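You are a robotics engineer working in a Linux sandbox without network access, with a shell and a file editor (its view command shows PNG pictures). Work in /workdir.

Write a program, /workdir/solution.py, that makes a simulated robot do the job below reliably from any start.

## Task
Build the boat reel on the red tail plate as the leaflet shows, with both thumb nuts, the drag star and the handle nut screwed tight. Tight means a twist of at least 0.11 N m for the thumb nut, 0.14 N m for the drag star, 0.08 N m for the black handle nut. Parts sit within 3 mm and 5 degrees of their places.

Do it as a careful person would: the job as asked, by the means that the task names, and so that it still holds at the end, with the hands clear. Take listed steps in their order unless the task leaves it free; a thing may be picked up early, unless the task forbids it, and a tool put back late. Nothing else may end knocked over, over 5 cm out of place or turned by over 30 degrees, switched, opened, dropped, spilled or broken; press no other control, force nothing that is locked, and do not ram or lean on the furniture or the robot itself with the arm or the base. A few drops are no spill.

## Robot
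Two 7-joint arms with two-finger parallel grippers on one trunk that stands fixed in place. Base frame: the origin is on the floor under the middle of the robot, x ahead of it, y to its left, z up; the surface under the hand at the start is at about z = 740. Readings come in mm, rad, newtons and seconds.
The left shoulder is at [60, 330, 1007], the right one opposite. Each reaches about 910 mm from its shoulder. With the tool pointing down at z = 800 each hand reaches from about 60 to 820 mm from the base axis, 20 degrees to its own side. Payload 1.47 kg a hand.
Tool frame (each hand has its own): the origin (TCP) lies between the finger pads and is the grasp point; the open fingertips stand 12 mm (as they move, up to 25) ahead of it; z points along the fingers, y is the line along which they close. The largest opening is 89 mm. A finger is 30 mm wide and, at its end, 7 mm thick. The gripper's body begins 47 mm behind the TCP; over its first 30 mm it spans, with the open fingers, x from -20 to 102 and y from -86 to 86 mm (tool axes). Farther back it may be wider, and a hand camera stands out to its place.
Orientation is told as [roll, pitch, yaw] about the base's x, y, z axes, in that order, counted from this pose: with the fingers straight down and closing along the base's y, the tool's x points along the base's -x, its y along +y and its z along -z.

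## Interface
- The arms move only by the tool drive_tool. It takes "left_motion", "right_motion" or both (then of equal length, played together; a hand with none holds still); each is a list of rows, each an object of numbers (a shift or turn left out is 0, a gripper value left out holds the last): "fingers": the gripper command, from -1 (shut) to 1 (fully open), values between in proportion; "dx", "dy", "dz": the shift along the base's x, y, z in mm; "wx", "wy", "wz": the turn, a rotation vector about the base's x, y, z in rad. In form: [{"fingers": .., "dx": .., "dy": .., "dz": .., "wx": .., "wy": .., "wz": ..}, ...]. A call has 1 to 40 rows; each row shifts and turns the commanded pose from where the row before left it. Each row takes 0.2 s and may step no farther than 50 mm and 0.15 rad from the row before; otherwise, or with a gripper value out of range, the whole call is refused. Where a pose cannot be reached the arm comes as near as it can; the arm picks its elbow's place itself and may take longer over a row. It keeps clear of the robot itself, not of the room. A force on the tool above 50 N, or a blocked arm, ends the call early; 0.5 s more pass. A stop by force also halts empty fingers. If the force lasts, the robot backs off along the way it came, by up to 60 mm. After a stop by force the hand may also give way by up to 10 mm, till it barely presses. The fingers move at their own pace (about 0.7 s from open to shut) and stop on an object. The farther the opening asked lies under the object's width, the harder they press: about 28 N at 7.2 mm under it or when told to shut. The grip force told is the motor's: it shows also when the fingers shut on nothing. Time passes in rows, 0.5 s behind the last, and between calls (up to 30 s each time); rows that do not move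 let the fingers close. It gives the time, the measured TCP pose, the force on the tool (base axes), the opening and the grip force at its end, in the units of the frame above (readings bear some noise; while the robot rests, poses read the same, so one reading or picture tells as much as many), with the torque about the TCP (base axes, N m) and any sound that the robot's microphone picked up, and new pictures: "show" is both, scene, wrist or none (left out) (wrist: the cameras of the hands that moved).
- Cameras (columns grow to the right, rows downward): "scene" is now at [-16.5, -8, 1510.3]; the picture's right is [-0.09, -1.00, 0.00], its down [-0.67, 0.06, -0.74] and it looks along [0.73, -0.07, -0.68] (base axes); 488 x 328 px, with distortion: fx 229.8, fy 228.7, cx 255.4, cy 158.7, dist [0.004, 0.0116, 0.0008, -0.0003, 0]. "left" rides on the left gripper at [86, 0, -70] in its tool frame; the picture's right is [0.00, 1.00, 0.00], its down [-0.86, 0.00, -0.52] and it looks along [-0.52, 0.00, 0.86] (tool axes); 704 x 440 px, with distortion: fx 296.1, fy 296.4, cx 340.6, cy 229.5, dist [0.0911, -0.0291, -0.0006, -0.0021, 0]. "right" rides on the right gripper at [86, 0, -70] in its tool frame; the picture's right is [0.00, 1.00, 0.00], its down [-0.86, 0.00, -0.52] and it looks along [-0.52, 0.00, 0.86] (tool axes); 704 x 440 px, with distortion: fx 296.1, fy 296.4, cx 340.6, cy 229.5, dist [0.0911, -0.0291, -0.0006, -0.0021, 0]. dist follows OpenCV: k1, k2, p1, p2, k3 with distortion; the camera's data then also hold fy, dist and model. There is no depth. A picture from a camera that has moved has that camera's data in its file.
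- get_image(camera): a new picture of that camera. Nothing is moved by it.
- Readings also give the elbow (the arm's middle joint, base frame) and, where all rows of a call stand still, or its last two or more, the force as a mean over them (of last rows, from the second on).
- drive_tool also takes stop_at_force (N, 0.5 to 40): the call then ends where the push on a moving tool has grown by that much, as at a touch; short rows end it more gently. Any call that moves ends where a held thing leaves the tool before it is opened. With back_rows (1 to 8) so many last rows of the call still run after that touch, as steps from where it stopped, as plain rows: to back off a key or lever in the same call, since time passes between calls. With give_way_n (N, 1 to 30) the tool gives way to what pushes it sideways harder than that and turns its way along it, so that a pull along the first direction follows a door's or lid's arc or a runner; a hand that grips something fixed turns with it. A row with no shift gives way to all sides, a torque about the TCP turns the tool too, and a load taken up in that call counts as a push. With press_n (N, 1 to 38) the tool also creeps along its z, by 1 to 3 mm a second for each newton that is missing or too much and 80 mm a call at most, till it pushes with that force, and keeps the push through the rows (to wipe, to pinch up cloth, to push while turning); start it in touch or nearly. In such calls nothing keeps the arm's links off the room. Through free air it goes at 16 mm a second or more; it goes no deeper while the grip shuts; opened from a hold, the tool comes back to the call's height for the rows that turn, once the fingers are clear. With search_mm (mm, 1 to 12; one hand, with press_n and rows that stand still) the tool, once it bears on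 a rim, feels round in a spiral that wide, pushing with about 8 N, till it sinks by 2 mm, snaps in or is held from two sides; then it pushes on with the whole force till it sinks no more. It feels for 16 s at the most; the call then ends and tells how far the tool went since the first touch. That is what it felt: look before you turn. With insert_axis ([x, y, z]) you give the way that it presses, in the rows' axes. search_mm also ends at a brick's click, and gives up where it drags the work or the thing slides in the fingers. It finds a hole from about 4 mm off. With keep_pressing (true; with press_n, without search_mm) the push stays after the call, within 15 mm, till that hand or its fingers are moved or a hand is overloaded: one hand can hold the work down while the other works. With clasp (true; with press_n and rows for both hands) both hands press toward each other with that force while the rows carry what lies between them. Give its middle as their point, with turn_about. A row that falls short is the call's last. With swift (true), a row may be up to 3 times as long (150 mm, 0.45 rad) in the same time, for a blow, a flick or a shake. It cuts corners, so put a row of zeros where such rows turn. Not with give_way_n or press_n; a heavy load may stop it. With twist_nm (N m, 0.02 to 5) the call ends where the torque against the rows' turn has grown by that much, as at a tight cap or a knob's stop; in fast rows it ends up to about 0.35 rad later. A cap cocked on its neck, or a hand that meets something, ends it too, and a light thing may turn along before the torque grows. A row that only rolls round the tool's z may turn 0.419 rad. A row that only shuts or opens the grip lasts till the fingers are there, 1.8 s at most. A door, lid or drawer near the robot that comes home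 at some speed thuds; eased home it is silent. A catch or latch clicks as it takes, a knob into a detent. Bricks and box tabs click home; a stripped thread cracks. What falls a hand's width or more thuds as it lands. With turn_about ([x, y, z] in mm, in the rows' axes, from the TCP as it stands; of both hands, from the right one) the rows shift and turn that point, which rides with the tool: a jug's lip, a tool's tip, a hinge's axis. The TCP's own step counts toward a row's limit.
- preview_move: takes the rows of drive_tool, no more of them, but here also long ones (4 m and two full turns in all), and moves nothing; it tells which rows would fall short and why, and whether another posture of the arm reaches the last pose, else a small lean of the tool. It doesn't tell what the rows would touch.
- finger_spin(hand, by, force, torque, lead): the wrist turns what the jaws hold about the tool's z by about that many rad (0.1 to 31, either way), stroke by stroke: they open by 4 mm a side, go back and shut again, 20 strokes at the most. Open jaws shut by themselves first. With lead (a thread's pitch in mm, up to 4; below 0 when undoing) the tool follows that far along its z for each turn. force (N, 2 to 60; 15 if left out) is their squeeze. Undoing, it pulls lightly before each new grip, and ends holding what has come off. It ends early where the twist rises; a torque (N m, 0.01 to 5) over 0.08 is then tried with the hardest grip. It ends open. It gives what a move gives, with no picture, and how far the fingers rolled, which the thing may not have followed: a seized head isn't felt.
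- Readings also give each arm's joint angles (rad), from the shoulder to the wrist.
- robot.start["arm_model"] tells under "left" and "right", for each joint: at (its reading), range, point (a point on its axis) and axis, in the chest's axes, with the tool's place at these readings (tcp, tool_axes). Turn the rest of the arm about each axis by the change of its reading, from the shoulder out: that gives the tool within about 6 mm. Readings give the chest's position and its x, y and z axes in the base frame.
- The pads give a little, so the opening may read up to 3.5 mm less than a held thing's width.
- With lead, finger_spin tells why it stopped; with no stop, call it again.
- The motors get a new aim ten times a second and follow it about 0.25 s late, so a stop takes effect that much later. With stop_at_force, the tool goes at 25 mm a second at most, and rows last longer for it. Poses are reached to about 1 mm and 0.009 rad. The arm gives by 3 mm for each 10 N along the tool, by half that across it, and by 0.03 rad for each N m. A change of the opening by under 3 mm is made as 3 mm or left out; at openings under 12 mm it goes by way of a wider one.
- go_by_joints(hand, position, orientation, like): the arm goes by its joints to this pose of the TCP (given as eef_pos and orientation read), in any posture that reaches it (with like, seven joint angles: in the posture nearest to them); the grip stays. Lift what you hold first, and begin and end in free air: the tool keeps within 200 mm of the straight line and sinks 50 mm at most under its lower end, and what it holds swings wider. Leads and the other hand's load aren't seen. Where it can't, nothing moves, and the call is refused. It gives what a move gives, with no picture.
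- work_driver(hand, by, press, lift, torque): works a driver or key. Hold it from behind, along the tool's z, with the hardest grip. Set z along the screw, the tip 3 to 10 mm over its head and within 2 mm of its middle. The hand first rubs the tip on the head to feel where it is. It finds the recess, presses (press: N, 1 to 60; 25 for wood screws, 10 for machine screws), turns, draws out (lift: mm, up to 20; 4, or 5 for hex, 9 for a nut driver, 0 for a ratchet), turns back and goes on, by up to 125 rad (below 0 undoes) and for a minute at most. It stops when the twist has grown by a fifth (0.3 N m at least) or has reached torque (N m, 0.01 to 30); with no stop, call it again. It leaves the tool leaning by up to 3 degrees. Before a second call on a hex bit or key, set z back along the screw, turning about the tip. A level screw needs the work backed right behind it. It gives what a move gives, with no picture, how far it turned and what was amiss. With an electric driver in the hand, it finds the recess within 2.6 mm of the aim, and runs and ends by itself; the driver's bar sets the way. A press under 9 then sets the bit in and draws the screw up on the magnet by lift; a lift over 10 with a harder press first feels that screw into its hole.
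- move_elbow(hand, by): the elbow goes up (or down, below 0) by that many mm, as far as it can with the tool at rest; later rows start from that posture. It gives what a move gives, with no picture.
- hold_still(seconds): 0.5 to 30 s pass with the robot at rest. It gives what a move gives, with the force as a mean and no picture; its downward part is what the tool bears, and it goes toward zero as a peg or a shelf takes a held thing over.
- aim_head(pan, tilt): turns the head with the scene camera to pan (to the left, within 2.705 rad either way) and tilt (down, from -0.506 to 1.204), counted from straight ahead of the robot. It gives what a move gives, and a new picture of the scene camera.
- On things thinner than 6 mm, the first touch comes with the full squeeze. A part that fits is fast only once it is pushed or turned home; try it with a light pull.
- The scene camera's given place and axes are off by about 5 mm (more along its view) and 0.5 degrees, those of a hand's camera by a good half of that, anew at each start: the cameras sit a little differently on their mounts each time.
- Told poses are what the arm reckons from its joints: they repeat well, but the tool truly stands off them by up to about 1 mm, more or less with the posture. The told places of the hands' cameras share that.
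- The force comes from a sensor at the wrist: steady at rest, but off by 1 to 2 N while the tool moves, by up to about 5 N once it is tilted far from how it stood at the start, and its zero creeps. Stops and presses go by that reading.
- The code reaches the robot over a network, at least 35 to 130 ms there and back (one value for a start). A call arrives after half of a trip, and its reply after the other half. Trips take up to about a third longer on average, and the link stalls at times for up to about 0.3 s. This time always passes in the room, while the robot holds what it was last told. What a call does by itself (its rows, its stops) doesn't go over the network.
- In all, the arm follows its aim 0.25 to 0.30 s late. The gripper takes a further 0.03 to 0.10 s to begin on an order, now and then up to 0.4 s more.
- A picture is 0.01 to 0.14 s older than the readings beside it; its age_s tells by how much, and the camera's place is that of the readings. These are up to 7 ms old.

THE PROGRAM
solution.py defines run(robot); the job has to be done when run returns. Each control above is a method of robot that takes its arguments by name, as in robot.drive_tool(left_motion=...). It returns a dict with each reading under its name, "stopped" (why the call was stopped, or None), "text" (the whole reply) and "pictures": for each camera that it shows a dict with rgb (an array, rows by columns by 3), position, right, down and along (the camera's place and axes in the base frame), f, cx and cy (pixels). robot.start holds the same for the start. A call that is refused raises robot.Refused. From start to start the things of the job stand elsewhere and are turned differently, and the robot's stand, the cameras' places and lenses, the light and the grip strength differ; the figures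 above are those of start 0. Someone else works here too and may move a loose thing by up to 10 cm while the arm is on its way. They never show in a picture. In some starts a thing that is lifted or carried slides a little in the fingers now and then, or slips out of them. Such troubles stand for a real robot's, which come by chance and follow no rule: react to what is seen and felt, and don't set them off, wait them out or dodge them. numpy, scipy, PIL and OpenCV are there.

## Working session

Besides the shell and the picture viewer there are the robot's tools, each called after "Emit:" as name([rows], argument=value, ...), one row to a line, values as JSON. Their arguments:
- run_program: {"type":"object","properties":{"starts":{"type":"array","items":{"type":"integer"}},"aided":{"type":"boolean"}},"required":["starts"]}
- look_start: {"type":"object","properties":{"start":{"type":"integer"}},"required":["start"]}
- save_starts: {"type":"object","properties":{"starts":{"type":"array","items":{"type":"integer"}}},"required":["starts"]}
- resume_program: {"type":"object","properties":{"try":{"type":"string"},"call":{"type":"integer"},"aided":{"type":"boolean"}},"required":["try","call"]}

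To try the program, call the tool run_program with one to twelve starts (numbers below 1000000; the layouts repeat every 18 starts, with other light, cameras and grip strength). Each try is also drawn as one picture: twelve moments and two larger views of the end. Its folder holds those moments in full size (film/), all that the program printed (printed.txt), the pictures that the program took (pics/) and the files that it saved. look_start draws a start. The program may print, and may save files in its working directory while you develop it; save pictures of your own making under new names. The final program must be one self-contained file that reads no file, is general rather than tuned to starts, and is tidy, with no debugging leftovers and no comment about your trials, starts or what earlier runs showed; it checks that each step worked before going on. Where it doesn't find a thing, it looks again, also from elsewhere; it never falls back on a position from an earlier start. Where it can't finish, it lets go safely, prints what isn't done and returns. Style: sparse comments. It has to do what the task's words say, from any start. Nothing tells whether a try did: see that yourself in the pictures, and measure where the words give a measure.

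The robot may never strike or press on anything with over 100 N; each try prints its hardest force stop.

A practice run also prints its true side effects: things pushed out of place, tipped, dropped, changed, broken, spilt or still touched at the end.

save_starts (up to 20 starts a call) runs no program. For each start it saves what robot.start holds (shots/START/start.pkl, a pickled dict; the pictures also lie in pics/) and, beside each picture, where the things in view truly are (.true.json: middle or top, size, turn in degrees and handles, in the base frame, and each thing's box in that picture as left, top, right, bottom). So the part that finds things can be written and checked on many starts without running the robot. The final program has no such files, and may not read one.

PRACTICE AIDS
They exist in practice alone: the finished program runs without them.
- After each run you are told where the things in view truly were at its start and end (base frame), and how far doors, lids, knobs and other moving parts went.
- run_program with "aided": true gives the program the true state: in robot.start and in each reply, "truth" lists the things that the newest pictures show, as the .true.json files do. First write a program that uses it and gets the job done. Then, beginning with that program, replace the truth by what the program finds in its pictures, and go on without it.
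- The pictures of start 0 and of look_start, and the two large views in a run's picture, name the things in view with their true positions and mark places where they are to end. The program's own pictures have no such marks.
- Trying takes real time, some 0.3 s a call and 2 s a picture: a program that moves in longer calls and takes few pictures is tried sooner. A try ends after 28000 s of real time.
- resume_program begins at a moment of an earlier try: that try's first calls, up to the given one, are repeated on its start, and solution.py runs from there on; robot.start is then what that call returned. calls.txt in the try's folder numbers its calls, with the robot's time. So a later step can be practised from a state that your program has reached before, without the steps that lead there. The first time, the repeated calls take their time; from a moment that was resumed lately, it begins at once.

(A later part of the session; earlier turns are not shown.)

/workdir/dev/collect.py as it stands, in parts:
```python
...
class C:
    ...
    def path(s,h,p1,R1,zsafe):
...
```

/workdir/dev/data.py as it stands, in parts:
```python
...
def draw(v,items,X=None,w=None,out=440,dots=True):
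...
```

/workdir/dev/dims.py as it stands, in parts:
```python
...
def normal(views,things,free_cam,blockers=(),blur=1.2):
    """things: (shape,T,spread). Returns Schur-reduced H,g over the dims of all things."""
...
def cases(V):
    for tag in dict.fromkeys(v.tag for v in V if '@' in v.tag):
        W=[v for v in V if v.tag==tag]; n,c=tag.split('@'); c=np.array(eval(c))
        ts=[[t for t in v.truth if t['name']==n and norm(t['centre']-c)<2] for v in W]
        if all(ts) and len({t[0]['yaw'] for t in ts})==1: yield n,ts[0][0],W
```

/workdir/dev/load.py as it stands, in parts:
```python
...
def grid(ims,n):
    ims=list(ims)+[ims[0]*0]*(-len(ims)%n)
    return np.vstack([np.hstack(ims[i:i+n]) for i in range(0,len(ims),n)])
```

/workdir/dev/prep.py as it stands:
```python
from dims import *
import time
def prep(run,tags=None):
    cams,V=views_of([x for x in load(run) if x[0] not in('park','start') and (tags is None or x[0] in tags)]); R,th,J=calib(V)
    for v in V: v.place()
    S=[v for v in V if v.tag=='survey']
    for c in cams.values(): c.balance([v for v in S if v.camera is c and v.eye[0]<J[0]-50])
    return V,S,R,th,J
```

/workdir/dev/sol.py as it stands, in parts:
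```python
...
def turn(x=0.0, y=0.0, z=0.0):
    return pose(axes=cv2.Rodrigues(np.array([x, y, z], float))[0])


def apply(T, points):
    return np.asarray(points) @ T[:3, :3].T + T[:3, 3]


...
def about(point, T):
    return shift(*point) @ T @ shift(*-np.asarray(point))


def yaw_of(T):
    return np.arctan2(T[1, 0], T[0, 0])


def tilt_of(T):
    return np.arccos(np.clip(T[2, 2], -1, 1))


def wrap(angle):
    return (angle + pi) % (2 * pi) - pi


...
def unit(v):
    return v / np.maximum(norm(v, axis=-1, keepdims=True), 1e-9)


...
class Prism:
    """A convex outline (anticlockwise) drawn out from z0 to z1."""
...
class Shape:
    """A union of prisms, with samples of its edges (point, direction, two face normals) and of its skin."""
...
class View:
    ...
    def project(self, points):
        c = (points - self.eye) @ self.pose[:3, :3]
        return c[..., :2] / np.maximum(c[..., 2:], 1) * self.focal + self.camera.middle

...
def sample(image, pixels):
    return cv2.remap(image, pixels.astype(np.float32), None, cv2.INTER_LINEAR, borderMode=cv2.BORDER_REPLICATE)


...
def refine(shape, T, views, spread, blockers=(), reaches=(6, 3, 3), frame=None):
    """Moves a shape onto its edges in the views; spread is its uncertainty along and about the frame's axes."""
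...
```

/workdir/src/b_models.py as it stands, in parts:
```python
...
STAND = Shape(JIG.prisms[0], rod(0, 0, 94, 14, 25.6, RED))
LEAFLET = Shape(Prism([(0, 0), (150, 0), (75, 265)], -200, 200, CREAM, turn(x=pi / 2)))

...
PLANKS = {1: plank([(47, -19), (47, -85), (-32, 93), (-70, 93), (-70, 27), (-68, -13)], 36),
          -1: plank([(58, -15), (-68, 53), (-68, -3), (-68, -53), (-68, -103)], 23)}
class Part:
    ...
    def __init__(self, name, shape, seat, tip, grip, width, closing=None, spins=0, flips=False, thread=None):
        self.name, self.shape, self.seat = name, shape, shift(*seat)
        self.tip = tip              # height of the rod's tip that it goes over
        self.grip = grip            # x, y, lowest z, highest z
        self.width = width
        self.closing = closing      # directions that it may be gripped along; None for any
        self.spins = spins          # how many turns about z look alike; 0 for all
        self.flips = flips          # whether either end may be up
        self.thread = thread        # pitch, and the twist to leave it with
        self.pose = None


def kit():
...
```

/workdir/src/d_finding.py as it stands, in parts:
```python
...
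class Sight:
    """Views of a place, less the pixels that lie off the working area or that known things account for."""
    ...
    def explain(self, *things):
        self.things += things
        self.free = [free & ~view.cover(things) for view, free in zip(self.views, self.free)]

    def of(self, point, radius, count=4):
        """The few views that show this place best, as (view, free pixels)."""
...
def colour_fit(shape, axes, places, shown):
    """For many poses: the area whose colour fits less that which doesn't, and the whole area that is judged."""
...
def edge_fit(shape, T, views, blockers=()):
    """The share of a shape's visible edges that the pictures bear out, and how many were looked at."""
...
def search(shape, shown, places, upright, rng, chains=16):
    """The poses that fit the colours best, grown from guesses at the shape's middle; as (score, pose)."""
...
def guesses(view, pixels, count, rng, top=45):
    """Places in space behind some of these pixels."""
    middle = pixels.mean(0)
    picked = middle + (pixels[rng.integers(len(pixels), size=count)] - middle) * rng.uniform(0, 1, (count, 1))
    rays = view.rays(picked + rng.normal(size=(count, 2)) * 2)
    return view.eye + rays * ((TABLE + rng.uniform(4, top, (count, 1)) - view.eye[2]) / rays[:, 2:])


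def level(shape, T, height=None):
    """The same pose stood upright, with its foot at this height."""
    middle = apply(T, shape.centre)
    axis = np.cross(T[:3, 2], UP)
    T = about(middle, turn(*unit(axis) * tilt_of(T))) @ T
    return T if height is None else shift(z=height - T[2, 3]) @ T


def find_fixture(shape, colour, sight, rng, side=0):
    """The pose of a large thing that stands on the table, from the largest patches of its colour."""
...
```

View /workdir/v/a.png

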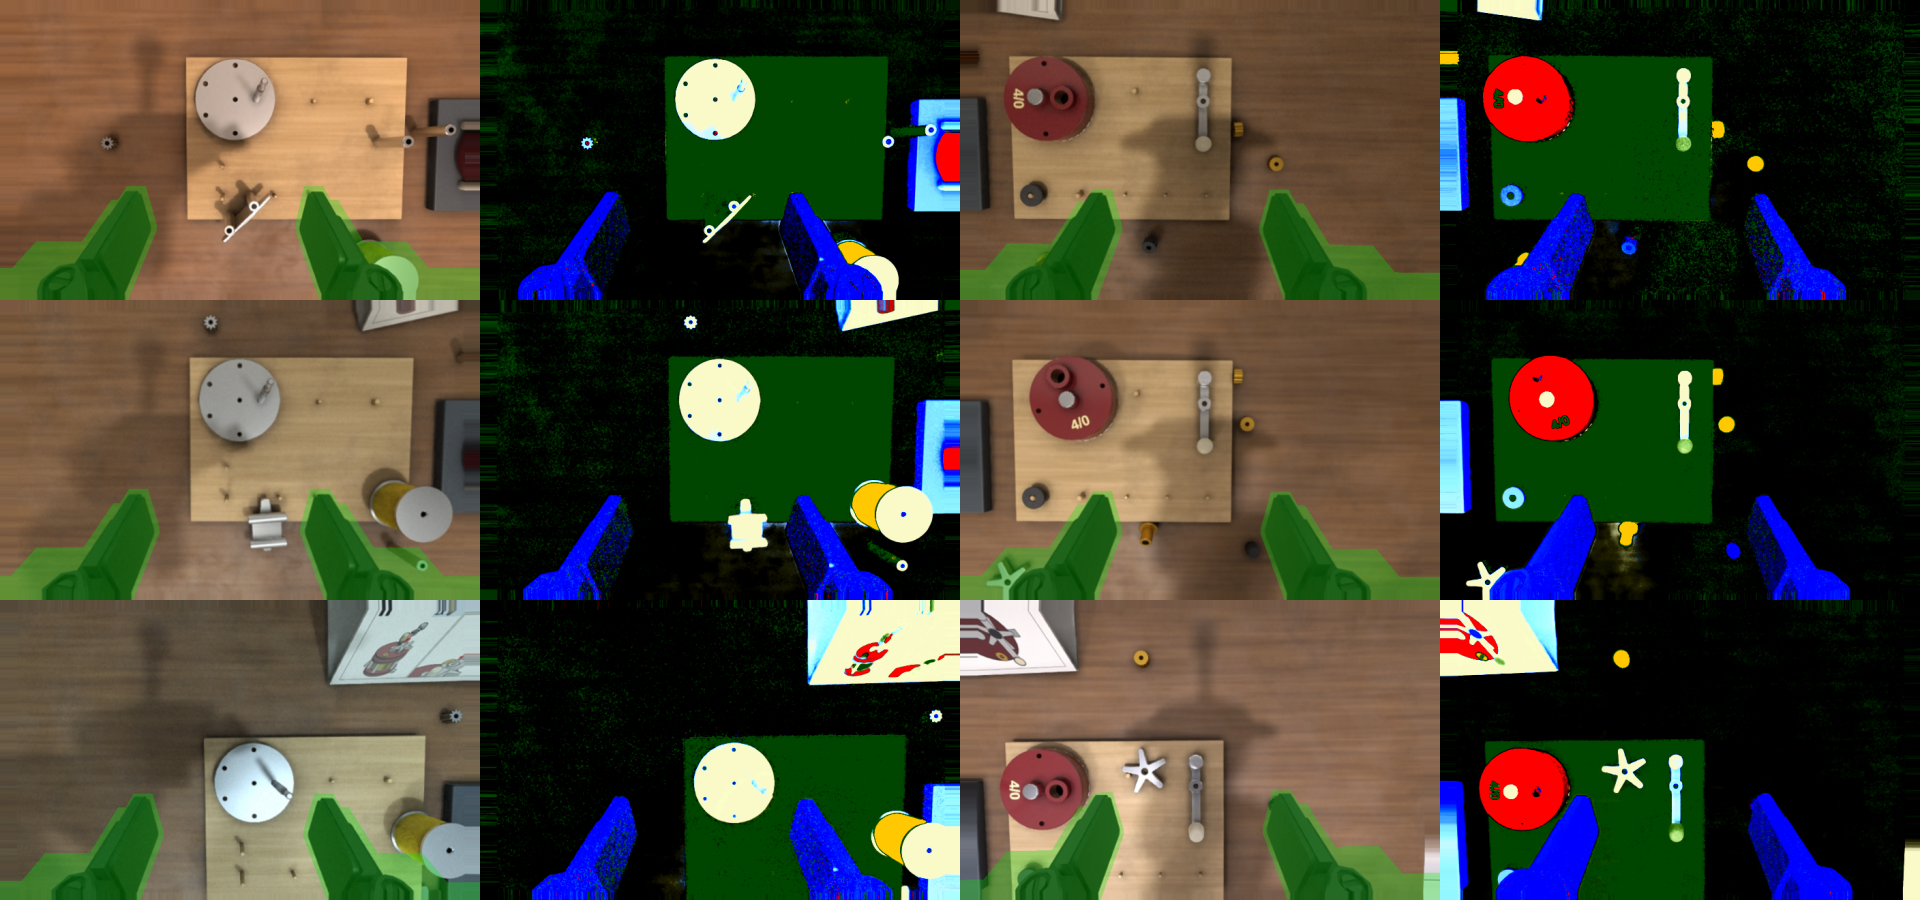

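```bash
cd /workdir; python - <<'E'
s=open('src/b_models.py').read()
s=s.replace("Prism([(0, 0), (150, 0), (75, 265)], -200, 200,","Prism([(-76, 0), (76, 0), (0, 265)], -195, 195,")
open('src/b_models.py','w').write(s)
s=open('src/d_finding.py').read()
s+='''

class Match:
    """A pose of a part, drawn onto the edges in the views, with how well it accounts for them."""

    def __init__(self, part, T, shown, blockers, upright, reaches=(5, 3)):
        shape, views = part.shape, [view for view, _ in shown]
        lean = 1e-4 if upright else 0.1
        T = refine(shape, T, views, [2, 2, 2, lean, lean, 0.1 if part.spins else lean], blockers, reaches)
        if upright:
            for height in (TABLE, TABLE + BOARD):
                if abs(T[2, 3] - height) < 3:
                    T = refine(shape, level(shape, T, height), views, [2, 2, 0.1, lean, lean, 0.1], blockers, (3,))
        if part.flips and T[2, 2] < 0:
            T = T @ part.flip
        score, whole = colour_fit(shape, T[None, :3, :3], apply(T, shape.centre)[None], shown)
        self.part, self.pose, self.upright = part, T, upright
        self.score, self.fill = score[0] / len(views), score[0] / (whole[0] + 5)
        self.edges, self.seen = edge_fit(shape, T, views, blockers)
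        self.merit = max(self.score, 1) ** 0.5 * self.edges * (1.1 if upright else 1)


def matches(part, shown, places, blockers, rng, each=1):
    """The best few upright and the best few other poses of a part at these places."""
    found, shape = [], part.shape
    for upright in (True, False):
        kept = []
        for score, T in search(shape, shown, places[:len(places) // (3 if upright else 1)], upright, rng):
            if score > 0 and len(kept) < each and not any(part.alike(T, other) for other in kept):
                kept.append(T)
        if upright and part.spins == 1 and kept:
            kept += turned(part, kept[0], shown, blockers)
        found += [Match(part, T, shown, blockers, upright) for T in kept]
    return found


def turned(part, T, shown, blockers):
    return []


def identify(parts, sight, rng, log=None):
    """Gives these parts their poses, accounting for the largest patches of colour first."""
    blobs = [(*blob, colour) for colour in (RED, BRASS, STEEL, BLACK) for blob in sight.blobs(colour)]
    tried = []
    for _, view, pixels, colour in sorted(blobs, key=lambda blob: -blob[0]):
        free = sight.free[sight.views.index(view)][pixels[:, 1], pixels[:, 0]]
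        kinds = {p.name: p for p in parts if p.pose is None and colour in p.shape.colours}
        if free.mean() < 0.4 or free.sum() < 30 or not kinds:
            continue
        places = guesses(view, pixels[free], 2400, rng)
        middle = np.median(places, 0)
        shown = sight.of(middle, 25)
        if sum(norm(middle - other) < 20 for other in tried) >= 3 or len(shown) < 2:
            continue
        tried.append(middle)
        found = [m for part in kinds.values() for m in matches(part, shown, places, sight.things, rng)]
        if log: log(_, colour, middle, len(shown), sorted(found, key=lambda m: -m.merit))
        found = [m for m in found if m.fill > 0.5 and m.edges > 0.45]
        if found:
            best = max(found, key=lambda m: m.merit)
            best.part.pose = best.pose
            sight.explain((best.part.shape, best.pose))
'''
open('src/d_finding.py','w').write(s)
s=open('src/b_models.py').read()
s=s.replace('''        self.pose = None
''','''        self.flip = about(shape.centre, turn(y=pi))
        self.pose = None

    def alike(self, A, B):
        """Whether two poses are much the same but for the part's symmetries."""
        if norm(apply(A, self.shape.centre) - apply(B, self.shape.centre)) > 5:
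            return False
        T = inv(A) @ B
        if self.flips and T[2, 2] < 0:
            T = T @ self.flip
        return tilt_of(T) < 0.3 and (not self.spins or abs(wrap(yaw_of(T) * self.spins)) < 0.3 * self.spins)
''')
open('src/b_models.py','w').write(s)
E
cat >> dev/prep.py <<'E'
TN={'spool':'yellow spool','foot':'reel foot','pillar':'frame pillar','bridge plate':'bridge plate','pinion':'steel pinion','main gear':'brass main gear','drag washer':'black drag washer','spacer':'brass spacer','side cover':'red side cover','thumb nut':'thumb nut','drag star':'drag star','crank':'crank handle','handle nut':'black handle nut'}
def error(p,T,truth):
    ts=[t for t in truth if t['name']==TN[p.name]]
    if not ts: return None,'?'
    c=apply(T,p.shape.centre); t=min(ts,key=lambda t:norm(t['centre']-c)); tt=t['tilt'] if not p.flips else min(t['tilt'],180-t['tilt'])
    dy=np.degrees(wrap((yaw_of(T)-np.radians(t['yaw']+(0 if p.spins==5 else 90)))*p.spins))/max(p.spins,1) if not t['tilt'] else 0
    d=c-t['centre']; bad=norm(d)>3 or abs(np.degrees(tilt_of(T))-tt)>4 or abs(dy)>3
    return bad,'d%s tilt %.0f/%d dyaw %.1f'%(np.round(d,1),np.degrees(tilt_of(T)),tt,dy)
E
cat > /tmp/h.py <<'E'
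import sys,time; sys.path.insert(0,'/workdir/dev')
from prep import *
rng=np.random.default_rng(0); ims=[]
def log(a,c,m,n,F): print('  blob %d c%d'%(a,c),m.round(),n,*['| %s%s s%.0f f%.2f e%.2f m%.1f'%(f.part.name,'' if f.upright else '*',f.score,f.fill,f.edges,f.merit) for f in F[:3]])
for run in (sys.argv[1:] or RUNS):
    V,S,R,th,J=prep(run,('survey','reel')); t0=time.time()
    s=Sight(S,(J[:2]+[-345,-620],J[:2]+[330,620]),[t[:2] for t in th])
    T=find_fixture(LEAFLET,CREAM,s,rng); s.explain((LEAFLET,T)); ims.append(draw(S[-3],[(LEAFLET,T)]))
    K=kit(); identify(K,s,rng,log if sys.argv[1:] else None); truth=[t for v in S for t in v.truth]
    print(run,'%.0fs'%(time.time()-t0))
    for p in K:
        if p.pose is None: print('   MISSING',p.name); continue
        bad,e=error(p,p.pose,truth)
        if bad or bad is None or tilt_of(p.pose)>0.01: print('   ','BAD' if bad else 'ok ',p.name,e)
cv2.imwrite('/workdir/v/a.png',grid([cv2.resize(i,(528,330),interpolation=cv2.INTER_AREA) for i in ims],3))
E
python /tmp/h.py 007_start4
```

```text
  blob 7292 c3 [ 710. -190.  764.] 4 | side cover s4442 f0.80 e0.63 m46.2 | side cover* s4400 f0.78 e0.66 m43.9
  blob 7188 c0 [705. 319. 765.] 4 | bridge plate s5156 f0.97 e0.59 m46.8 | bridge plate* s5245 f0.98 e0.50 m36.0 | spool s1758 f0.57 e0.18 m8.1
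  blob 3904 c0 [586. 126. 765.] 4 | spool s2474 f0.88 e0.84 m46.2 | spool* s2429 f0.88 e0.85 m42.1 | foot* s1087 f0.70 e0.26 m8.6
  blob 2085 c0 [554. 283. 765.] 4 | foot* s1418 f0.94 e0.76 m28.6 | drag star s641 f0.80 e0.35 m9.7 | pillar* s355 f0.98 e0.39 m7.4
  blob 1021 c0 [480. -96. 765.] 4 | drag star s732 f0.93 e0.82 m24.5 | pillar* s204 f0.63 e0.48 m6.9 | crank* s259 f0.45 e0.28 m4.5
  blob 991 c1 [862. 303. 765.] 2 | main gear s745 f1.00 e0.68 m20.4 | main gear* s748 f0.99 e0.74 m20.2 | spacer* s468 f0.99 e0.43 m9.3
  blob 976 c0 [ 705. -347.  765.] 4 | crank s836 f0.73 e0.69 m22.0 | crank* s835 f0.73 e0.71 m20.7 | pillar* s310 f0.88 e0.61 m10.8
  blob 704 c0 [ 888. -231.  765.] 2 | pillar* s292 f0.90 e0.34 m5.8 | pinion s98 f0.85 e0.25 m2.8 | pinion* s124 f0.98 e0.22 m2.5
  blob 687 c0 [ 887. -243.  765.] 2 | pillar* s328 f0.97 e0.29 m5.3 | pinion s96 f0.83 e0.24 m2.6 | pinion* s126 f0.98 e0.23 m2.5
  blob 563 c1 [ 548. -283.  765.] 4 | spacer* s427 f0.92 e0.86 m17.8 | thumb nut s277 f0.96 e0.61 m11.2 | spacer s331 f0.73 e0.55 m11.1
  blob 504 c2 [ 592. -141.  765.] 4 | drag washer s355 f0.73 e0.84 m17.4 | drag washer* s368 f0.76 e0.84 m16.1 | handle nut* s244 f0.73 e0.40 m6.3
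  blob 347 c1 [ 688. -384.  765.] 4 | thumb nut s134 f0.88 e0.80 m10.3 | thumb nut* s145 f0.97 e0.83 m10.1
  blob 305 c2 [ 892. -247.  764.] 2 | handle nut s37 f0.36 e0.31 m2.1 | handle nut* s26 f0.27 e0.32 m1.6
  blob 276 c2 [ 519. -404.  765.] 4 | handle nut s175 f0.52 e0.71 m10.4 | handle nut* s184 f0.62 e0.62 m8.4
  blob 232 c1 [ 742. -377.  765.] 3 | thumb nut* s127 f0.55 e0.79 m8.9 | thumb nut s26 f0.09 e0.53 m3.0
  blob 177 c0 [519. 117. 765.] 4 | pillar s62 f0.98 e0.81 m7.0 | pillar* s57 f0.90 e0.47 m3.6 | pinion* s21 f0.29 e0.39 m1.8
  blob 150 c0 [797. 357. 765.] 3 | pinion s112 f0.90 e0.72 m8.4 | pinion* s107 f0.85 e0.73 m7.5 | pillar* s15 f0.30 e0.33 m1.3
  blob 122 c0 [773.  53. 765.] 4 | pillar s60 f0.68 e0.67 m5.8 | pillar* s60 f0.67 e0.55 m4.2
007_start4 10s
    ok  foot d[ 0.1 -0.5  0.2] tilt 89/89 dyaw 0.0
    BAD bridge plate d[-0.6  0.1  1.2] tilt 0/0 dyaw 179.7
    ok  spacer d[0.7 0.1 0.6] tilt 31/31 dyaw 0.0
    BAD side cover d[ 0.6  0.4 -0.1] tilt 0/0 dyaw 26.1
    ok  thumb nut d[ 1.  -0.1  0.7] tilt 90/90 dyaw 0.0
```

```bash
cd /workdir; python - <<'E'
s=open('src/d_finding.py').read()
i=s.index("        if upright and part.spins == 1 and kept:"); j=s.index("def identify")
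s=s[:i]+'''        if part.spins == 1 and norm(shape.centre[:2]) < 1:
            kept = [by_holes(shape, Match(part, T, shown, blockers, upright).pose, shown) for T in kept]
        found += [Match(part, T, shown, blockers, upright) for T in kept]
    return found


def by_holes(shape, T, shown):
    """Turns a round plate about its axis till its holes lie on dark spots."""
    holes = np.array([[*p.corners[:, :2].mean(0), p.corners[:, 2].max()] for p in shape.prisms if p.colour == HOLE])
    poses = [T @ turn(z=a) for a in np.radians(np.arange(0, 360, 1.5))]
    spots = np.array([apply(P, holes) for P in poses])
    light = sum(np.log(sample(view.rgb, view.project(spots)).sum(2) + 60.0).sum(1) for view, _ in shown)
    return poses[light.argmin()]


'''+s[j:]
s=s.replace("m.fill > 0.5 and m.edges > 0.45","m.fill > 0.3 and m.edges > 0.45")
open('src/d_finding.py','w').write(s)
E
python /tmp/h.py
```

```text
007_start1 9s
    ok  foot d[-0.8 -0.   0.6] tilt 89/90 dyaw 0.0
    BAD pillar d[147.2  -5.1 -22.9] tilt 74/0 dyaw 0.0
    BAD handle nut d[ 1.7 -1.   0.2] tilt 66/0 dyaw 0.0
007_start2 9s
    ok  foot d[-1.1  0.  -0. ] tilt 88/90 dyaw 0.0
    BAD pillar d[ 56.3  69.7 -27.4] tilt 88/0 dyaw 0.0
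    BAD pillar d[102.  100.2 -22.3] tilt 79/0 dyaw 0.0
    BAD thumb nut d[-0.4  0.8  0.3] tilt 68/0 dyaw 0.0
    BAD drag star d[-0.8  1.4  1. ] tilt 0/18 dyaw 0.0
007_start4 9s
    ok  foot d[ 0.1 -0.5  0.2] tilt 89/89 dyaw 0.0
    BAD main gear d[-0.6 -0.7  1.2] tilt 9/0 dyaw 0.0
    ok  spacer d[0.8 0.1 0.7] tilt 30/31 dyaw 0.0
    ok  thumb nut d[ 0.9 -0.1  0.7] tilt 89/90 dyaw 0.0
    BAD drag star d[ 3.4 -2.   0.5] tilt 0/0 dyaw 0.1
007_start5 9s
    ok  spool d[-0.4 -0.5  0.2] tilt 15/15 dyaw 0.0
    BAD pillar d[143.6  69.7 -19.8] tilt 72/0 dyaw 0.0
    ok  spacer d[ 1.7 -1.7 -0.3] tilt 34/33 dyaw 0.0
    BAD drag star d[ 0.6 -3.6  0.3] tilt 0/0 dyaw -0.5
007_start7 10s
    BAD pillar d[ 104.5 -236.2   -7.1] tilt 77/0 dyaw 0.0
    BAD pillar d[192.8   8.9 -21.9] tilt 79/0 dyaw 0.0
    ok  pinion d[ 0.5 -1.4 -1.6] tilt 1/0 dyaw 0.0
    BAD drag washer d[247.5 325.    0.9] tilt 88/0 dyaw 0.0
    ok  handle nut d[ 1.6 -1.4 -0.2] tilt 92/90 dyaw 0.0
007_start8 8s
    BAD pillar d[ -52.4 -340.    -7.2] tilt 89/0 dyaw 0.0
    BAD pillar d[ -29.8 -339.5   -6.7] tilt 90/0 dyaw 0.0
    ok  side cover d[1.1 0.4 0.9] tilt 8/8 dyaw 0.0
    BAD crank d[166.2 586.5   1.9] tilt 13/0 dyaw -165.5
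007_start9 9s
    BAD pillar d[ 145.4 -233.3  -15.6] tilt 88/0 dyaw 0.0
    BAD thumb nut d[0.6 2.5 2.3] tilt 42/90 dyaw 0.0
    BAD handle nut d[-1.6  2.1 -0.8] tilt 0/164 dyaw 0.0
007_start14 9s
    BAD pillar d[152.5  43.7 -20.8] tilt 72/0 dyaw 0.0
    ok  spacer d[-2.1  1.5 -0.3] tilt 102/105 dyaw 0.0
007_start17 8s
    BAD pillar d[ 281.7 -309.9  -13.2] tilt 82/0 dyaw 0.0
    BAD pillar d[  72.3 -148.6  -13.7] tilt 74/0 dyaw 0.0
    ok  main gear d[ 0.7  0.5 -1.3] tilt 45/44 dyaw 0.0
    ok  side cover d[0.8 1.3 0. ] tilt 12/13 dyaw 0.0
    BAD drag star d[ 3.5 -1.7  0.4] tilt 0/0 dyaw -0.2
006_start13 9s
    ok  foot d[1.5 0.  0.4] tilt 89/90 dyaw 0.0
    BAD pillar d[ 334.6 -147.4   -6.8] tilt 71/0 dyaw 0.0
   MISSING handle nut/workdir/dev/sol.py:544: RuntimeWarning: divide by zero encountered in divide
  pixel = np.clip(v / w, 0, height - 1).astype(np.int32) * width + np.clip(u / w, 0, width - 1).astype(np.int32)
```

View /workdir/v/a.png

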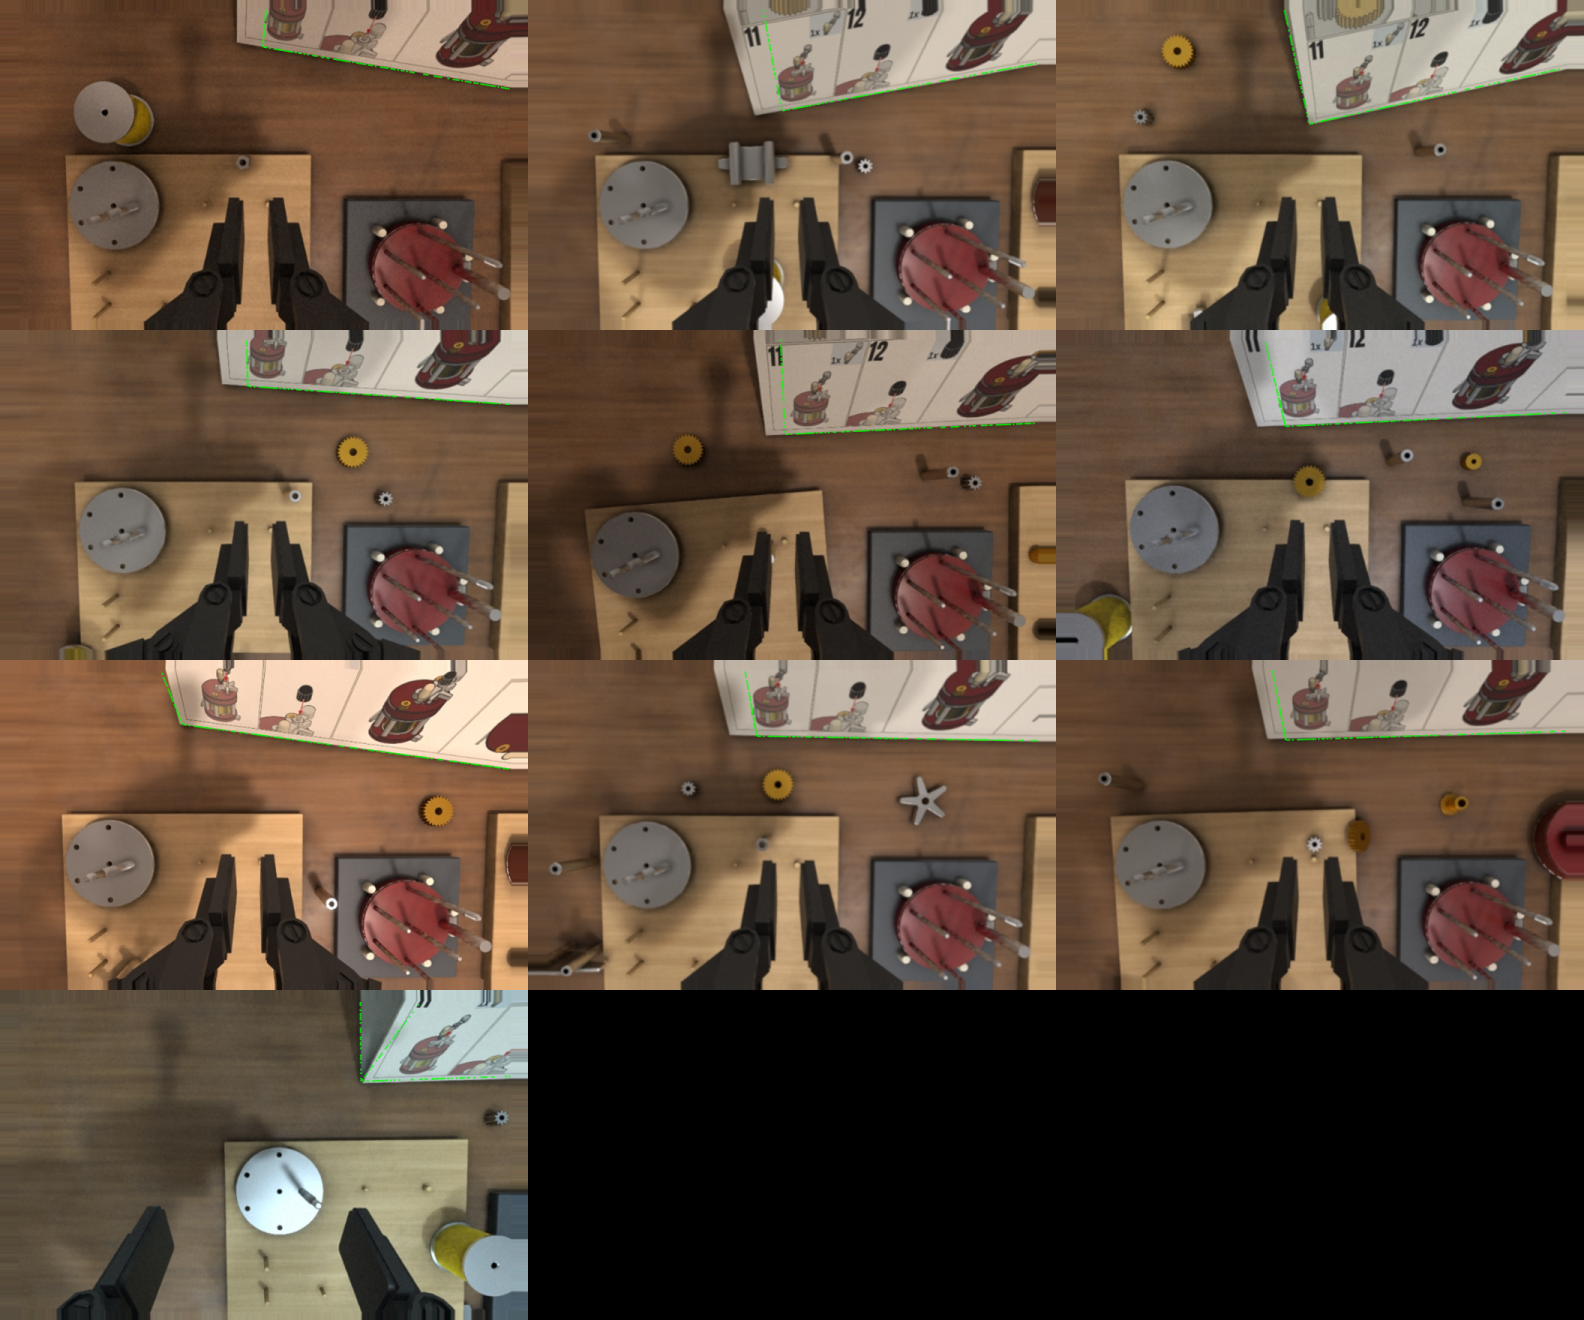

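```bash
cd /workdir; python - <<'E'
s=open('src/b_models.py').read()
s=s.replace("-195, 195, CREAM, turn(x=pi / 2)))\n","-210, 210, CREAM, turn(x=pi / 2)))\nLEAFLET_ROOM = Shape(Prism([(-81, 0), (95, 0), (10, 300), (-5, 300)], -216, 216, CREAM, turn(x=pi / 2)))\n")
open('src/b_models.py','w').write(s)
s=open('src/d_finding.py').read()
s=s.replace("        pixel = np.clip(v / w","        w = np.maximum(w, 1)\n        pixel = np.clip(v / w")
open('src/d_finding.py','w').write(s)
s=open('dev/prep.py').read()
s=s.replace("d=c-t['centre'];","c=apply(T,[0,0,4.5]) if p.spins==5 else c; d=c-t['centre']; d[:2]*=0.4 if p.spins==5 else 1;")
open('dev/prep.py','w').write(s)
s=open('/tmp/h.py').read()
s=s.replace("s.explain((LEAFLET,T));","T=T@turn(z=pi*(abs(yaw_of(T))>2)); s.explain((LEAFLET_ROOM,T));")
open('/tmp/h.py','w').write(s)
E
python /tmp/h.py
cat > /tmp/i.py <<'E'
import sys,time; sys.path.insert(0,'/workdir/dev')
from prep import *
rng=np.random.default_rng(0); ims=[]; Q={}
for run in RUNS:
    V,S,R,th,J=prep(run); area=(J[:2]+[-345,-620],J[:2]+[330,620])
    s=Sight(S,area,[t[:2] for t in th]); pl=[]
    for side in(1,-1):
        T=find_fixture(PLANKS[side],PINE,s,rng,side); pl.append((PLANKS[side],T@turn(z=pi*(abs(yaw_of(T))>2))))
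    T=find_fixture(LEAFLET,CREAM,s,rng); s.explain((LEAFLET_ROOM,T@turn(z=pi*(abs(yaw_of(T))>2)))); fixed=list(s.things)
    K=kit(); identify(K,s,rng)
    for n,t,W in cases(V):
        c=np.array(t['centre']); p=next(p for p in K if TN[p.name]==n)
        others=[(q.shape,q.pose) for q in K if q.pose is not None and norm(apply(q.pose,q.shape.centre)-c)>8 and norm(apply(q.pose,q.shape.centre)-c)<200]
        s=Sight(W,area,fixed+others); shown=s.of(c,p.shape.radius)
        if len(shown)<2: continue
        F=sorted(matches(p,shown,c+rng.normal(size=(2400,3))*4,s.things+pl,rng,2),key=lambda m:-m.merit); m=F[0]
        bad,e=error(p,m.pose,[t]); Q.setdefault(p.name,[]).append([m.fill,m.edges])
        if bad or t['tilt']:
            print(run,'BAD' if bad else 'ok ',p.name,e,*['| t%.0f s%.0f f%.2f e%.2f m%.1f'%(np.degrees(tilt_of(f.pose)),f.score,f.fill,f.edges,f.merit) for f in F[:3]])
            if bad: ims+=[draw(w,[(p.shape,m.pose)],c,p.shape.radius*1.5,300) for w in W[:2]]
for n in Q: print(n,np.min(Q[n],0),np.median(Q[n],0))
cv2.imwrite('/workdir/v/b.png',grid(ims,6))
E
python /tmp/i.py
```

```text
007_start1 10s
    ok  foot d[-0.8 -0.   0.6] tilt 89/90 dyaw 0.0
    BAD handle nut d[ 1.8 -0.9  0.1] tilt 74/0 dyaw 0.0
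007_start2 9s
    ok  foot d[-1.1  0.1 -0. ] tilt 88/90 dyaw 0.0
    BAD thumb nut d[-0.4  0.9 -0.1] tilt 68/0 dyaw 0.0
    BAD drag star d[0.4 0.7 0.8] tilt 0/18 dyaw 0.0
007_start4 8s
    ok  foot d[ 0.1 -0.5  0.2] tilt 89/89 dyaw 0.0
    ok  spacer d[0.7 0.1 0.6] tilt 31/31 dyaw 0.0
    ok  thumb nut d[ 1.  -0.1  0.8] tilt 88/90 dyaw 0.0
007_start5 9s
    ok  spool d[-0.4 -0.5  0.2] tilt 15/15 dyaw 0.0
    BAD pillar d[-2.7 -8.7  1.8] tilt 23/0 dyaw 0.0
    ok  spacer d[ 1.8 -1.7 -0.4] tilt 34/33 dyaw 0.0
007_start7 8s
    ok  pillar d[ 0.5  0.1 -1.9] tilt 1/0 dyaw 0.0
    BAD thumb nut d[ 0.5 -1.  -1.7] tilt 16/0 dyaw 0.0
    ok  handle nut d[ 1.7 -1.3 -0.1] tilt 88/90 dyaw 0.0
007_start8 8s
   MISSING pinion
    ok  side cover d[1.1 0.4 0.9] tilt 8/8 dyaw 0.0
007_start9 8s
    BAD pillar d[  51.9 -430.8   -6.5] tilt 90/0 dyaw 0.0
    BAD pillar d[  12.5 -431.2   -6.9] tilt 89/0 dyaw 0.0
    BAD thumb nut d[0.5 1.7 1.9] tilt 38/90 dyaw 0.0
    BAD crank d[156.6 178.3  -8.7] tilt 13/0 dyaw 178.3
    BAD handle nut d[-1.4  2.1 -0.8] tilt 0/164 dyaw 0.0
007_start14 8s
    ok  pillar d[-1.1  1.1 -1.2] tilt 1/0 dyaw 0.0
    ok  spacer d[-2.   1.5 -0.4] tilt 102/105 dyaw 0.0
007_start17 7s
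    ok  main gear d[ 0.7  0.5 -1.4] tilt 45/44 dyaw 0.0
    ok  side cover d[ 0.7  1.3 -0.1] tilt 12/13 dyaw 0.0
006_start13 9s
    ok  foot d[1.7 0.1 0.3] tilt 89/90 dyaw 0.0
    BAD pillar d[ 0.2 -6.5  0.7] tilt 18/0 dyaw 0.0
    BAD handle nut d[ -5.5 551.2  10. ] tilt 48/0 dyaw 0.0
007_start1 ok  foot d[0.1 0.4 0.5] tilt 90/90 dyaw 0.0 | t90 s1457 f0.92 e0.79 m30.1 | t0 s15 f0.04 e0.32 m1.4 | t0 s3 f0.01 e0.31 m0.6
007_start1 BAD handle nut d[ 0.1 -0.6  0.7] tilt 66/0 dyaw 0.0 | t66 s188 f0.70 e0.53 m7.3 | t0 s128 f0.37 e0.58 m7.2 | t101 s169 f0.59 e0.55 m7.1
007_start2 ok  foot d[-0.2  0.4 -0.4] tilt 87/90 dyaw 0.0 | t87 s1456 f0.93 e0.71 m27.2 | t87 s1466 f0.92 e0.69 m26.5 | t0 s226 f0.54 e0.17 m2.7
007_start2 BAD bridge plate d[ 0.3  2.3 -0. ] tilt 3/0 dyaw -120.0 | t3 s5727 f0.99 e0.53 m40.2 | t6 s5713 f0.96 e0.50 m37.8 | t0 s5529 f0.95 e0.07 m6.1
007_start2 ok  drag star d[0.6 0.4 0.2] tilt 17/18 dyaw 0.0 | t17 s716 f0.97 e0.75 m20.1 | t0 s511 f0.64 e0.46 m11.4 | t0 s439 f0.55 e0.46 m10.7
007_start2 BAD handle nut d[-0.6  0.4 -2.9] tilt 98/0 dyaw 0.0 | t98 s189 f0.61 e0.59 m8.1 | t0 s170 f0.49 e0.55 m7.8 | t96 s187 f0.63 e0.56 m7.7Traceback (most recent call last):
  File "/tmp/i.py", line 16, in <module>
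    F=sorted(matches(p,shown,c+rng.normal(size=(2400,3))*4,s.things+pl,rng,2),key=lambda m:-m.merit); m=F[0]
                                                                                                        ~^^^
IndexError: list index out of range
```

View /workdir/v/b.png

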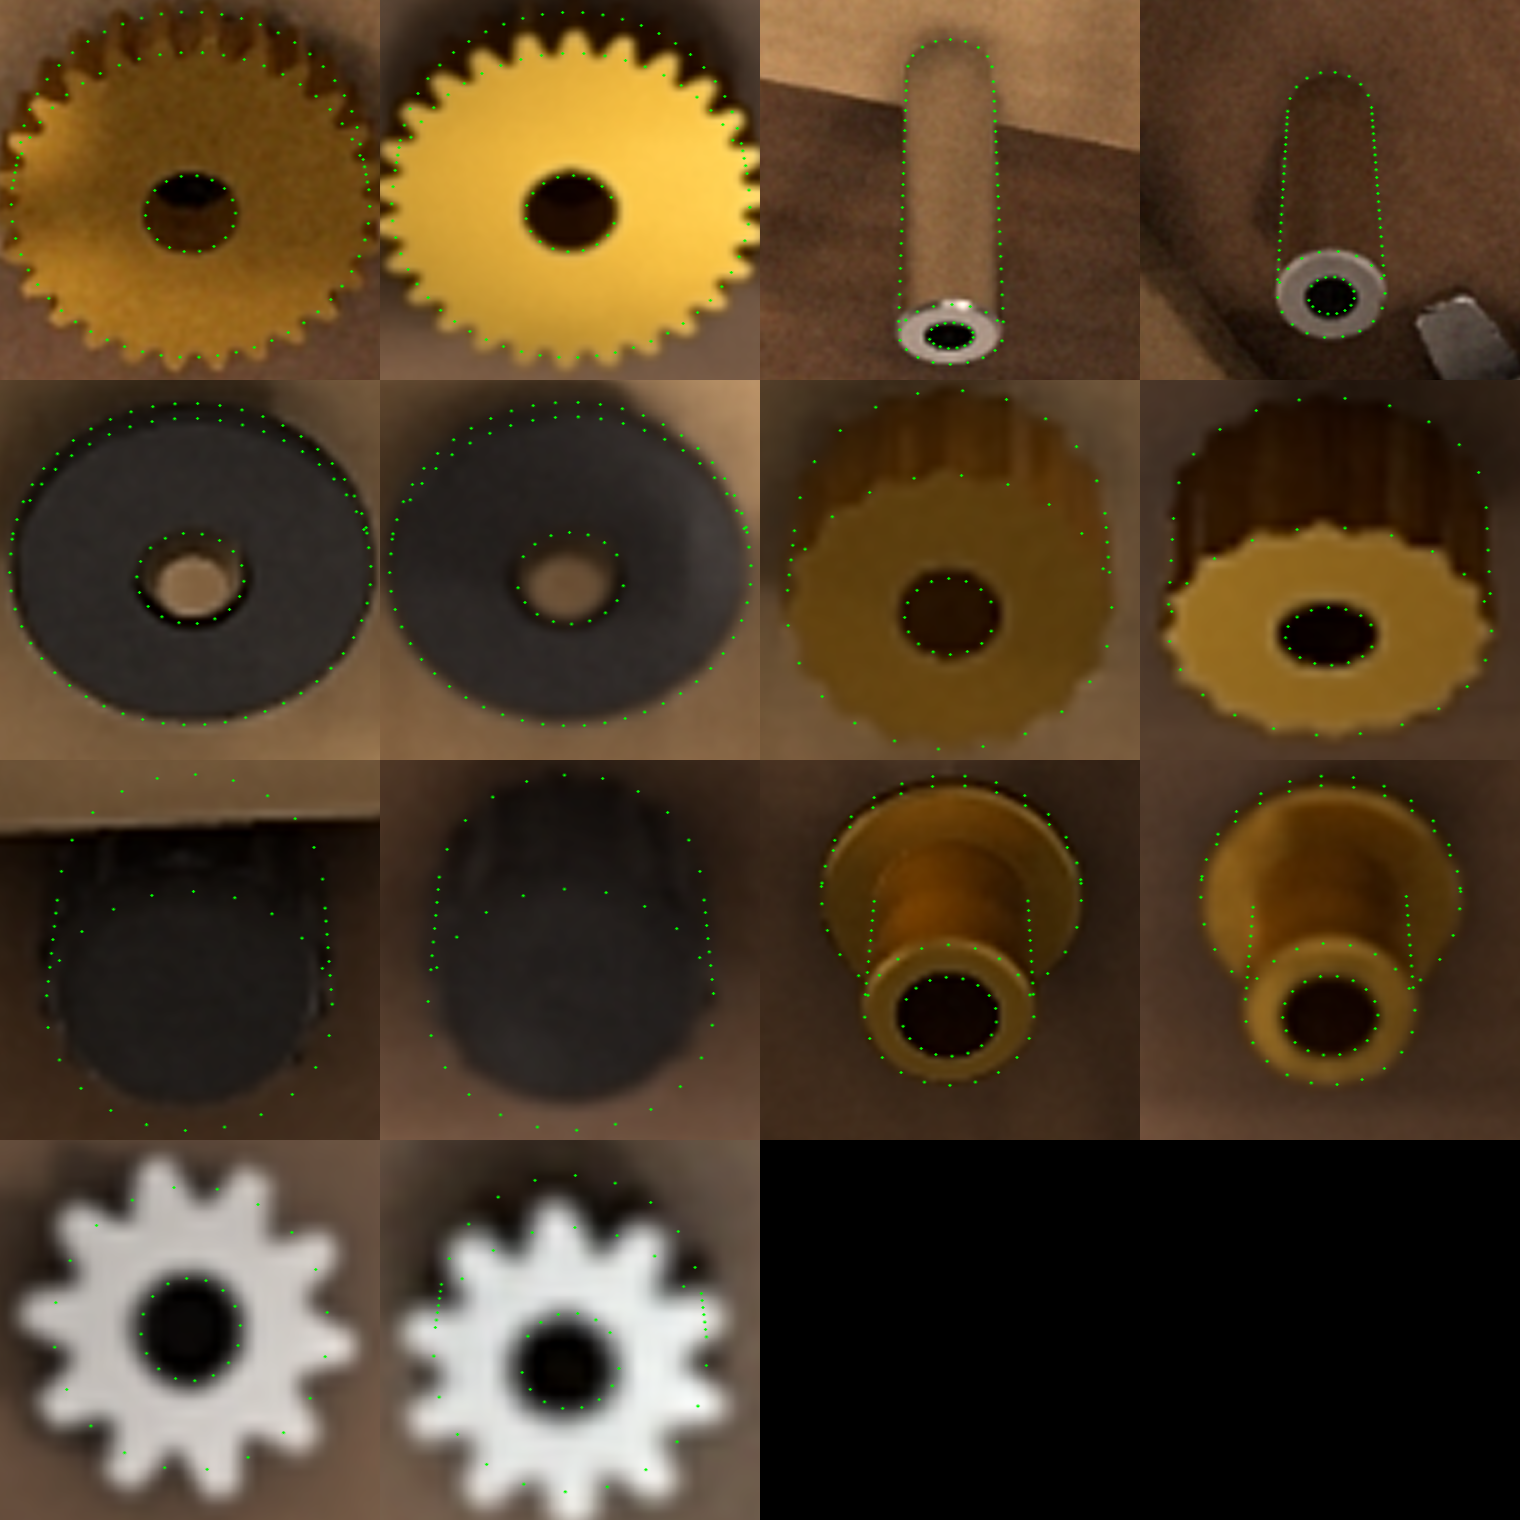

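```bash
cd /workdir; cat > /tmp/j.py <<'E'
import sys,time; sys.path.insert(0,'/workdir/dev')
from prep import *
ims=[]
for run in ('007_start7','007_start9','007_start5','007_start2','007_start14','007_start17'):
    V,S,R,th,J=prep(run)
    for n,t,W in cases(V):
        if 'handle nut' in n:
            for w in W:
                im=draw(w,[],np.array(t['centre']),16,300); im=np.clip(255*(im/160.)**0.6,0,255).astype(np.uint8)
                d=unit(w.eye-t['centre']); cv2.putText(im,'%s el%.0f'%(run[9:],np.degrees(np.arcsin(d[2]))),(3,14),0,.5,(255,255,255)); ims.append(im)
cv2.imwrite('/workdir/v/b.png',grid(ims,5))
E
python /tmp/j.py
```

```text
(no output)
```

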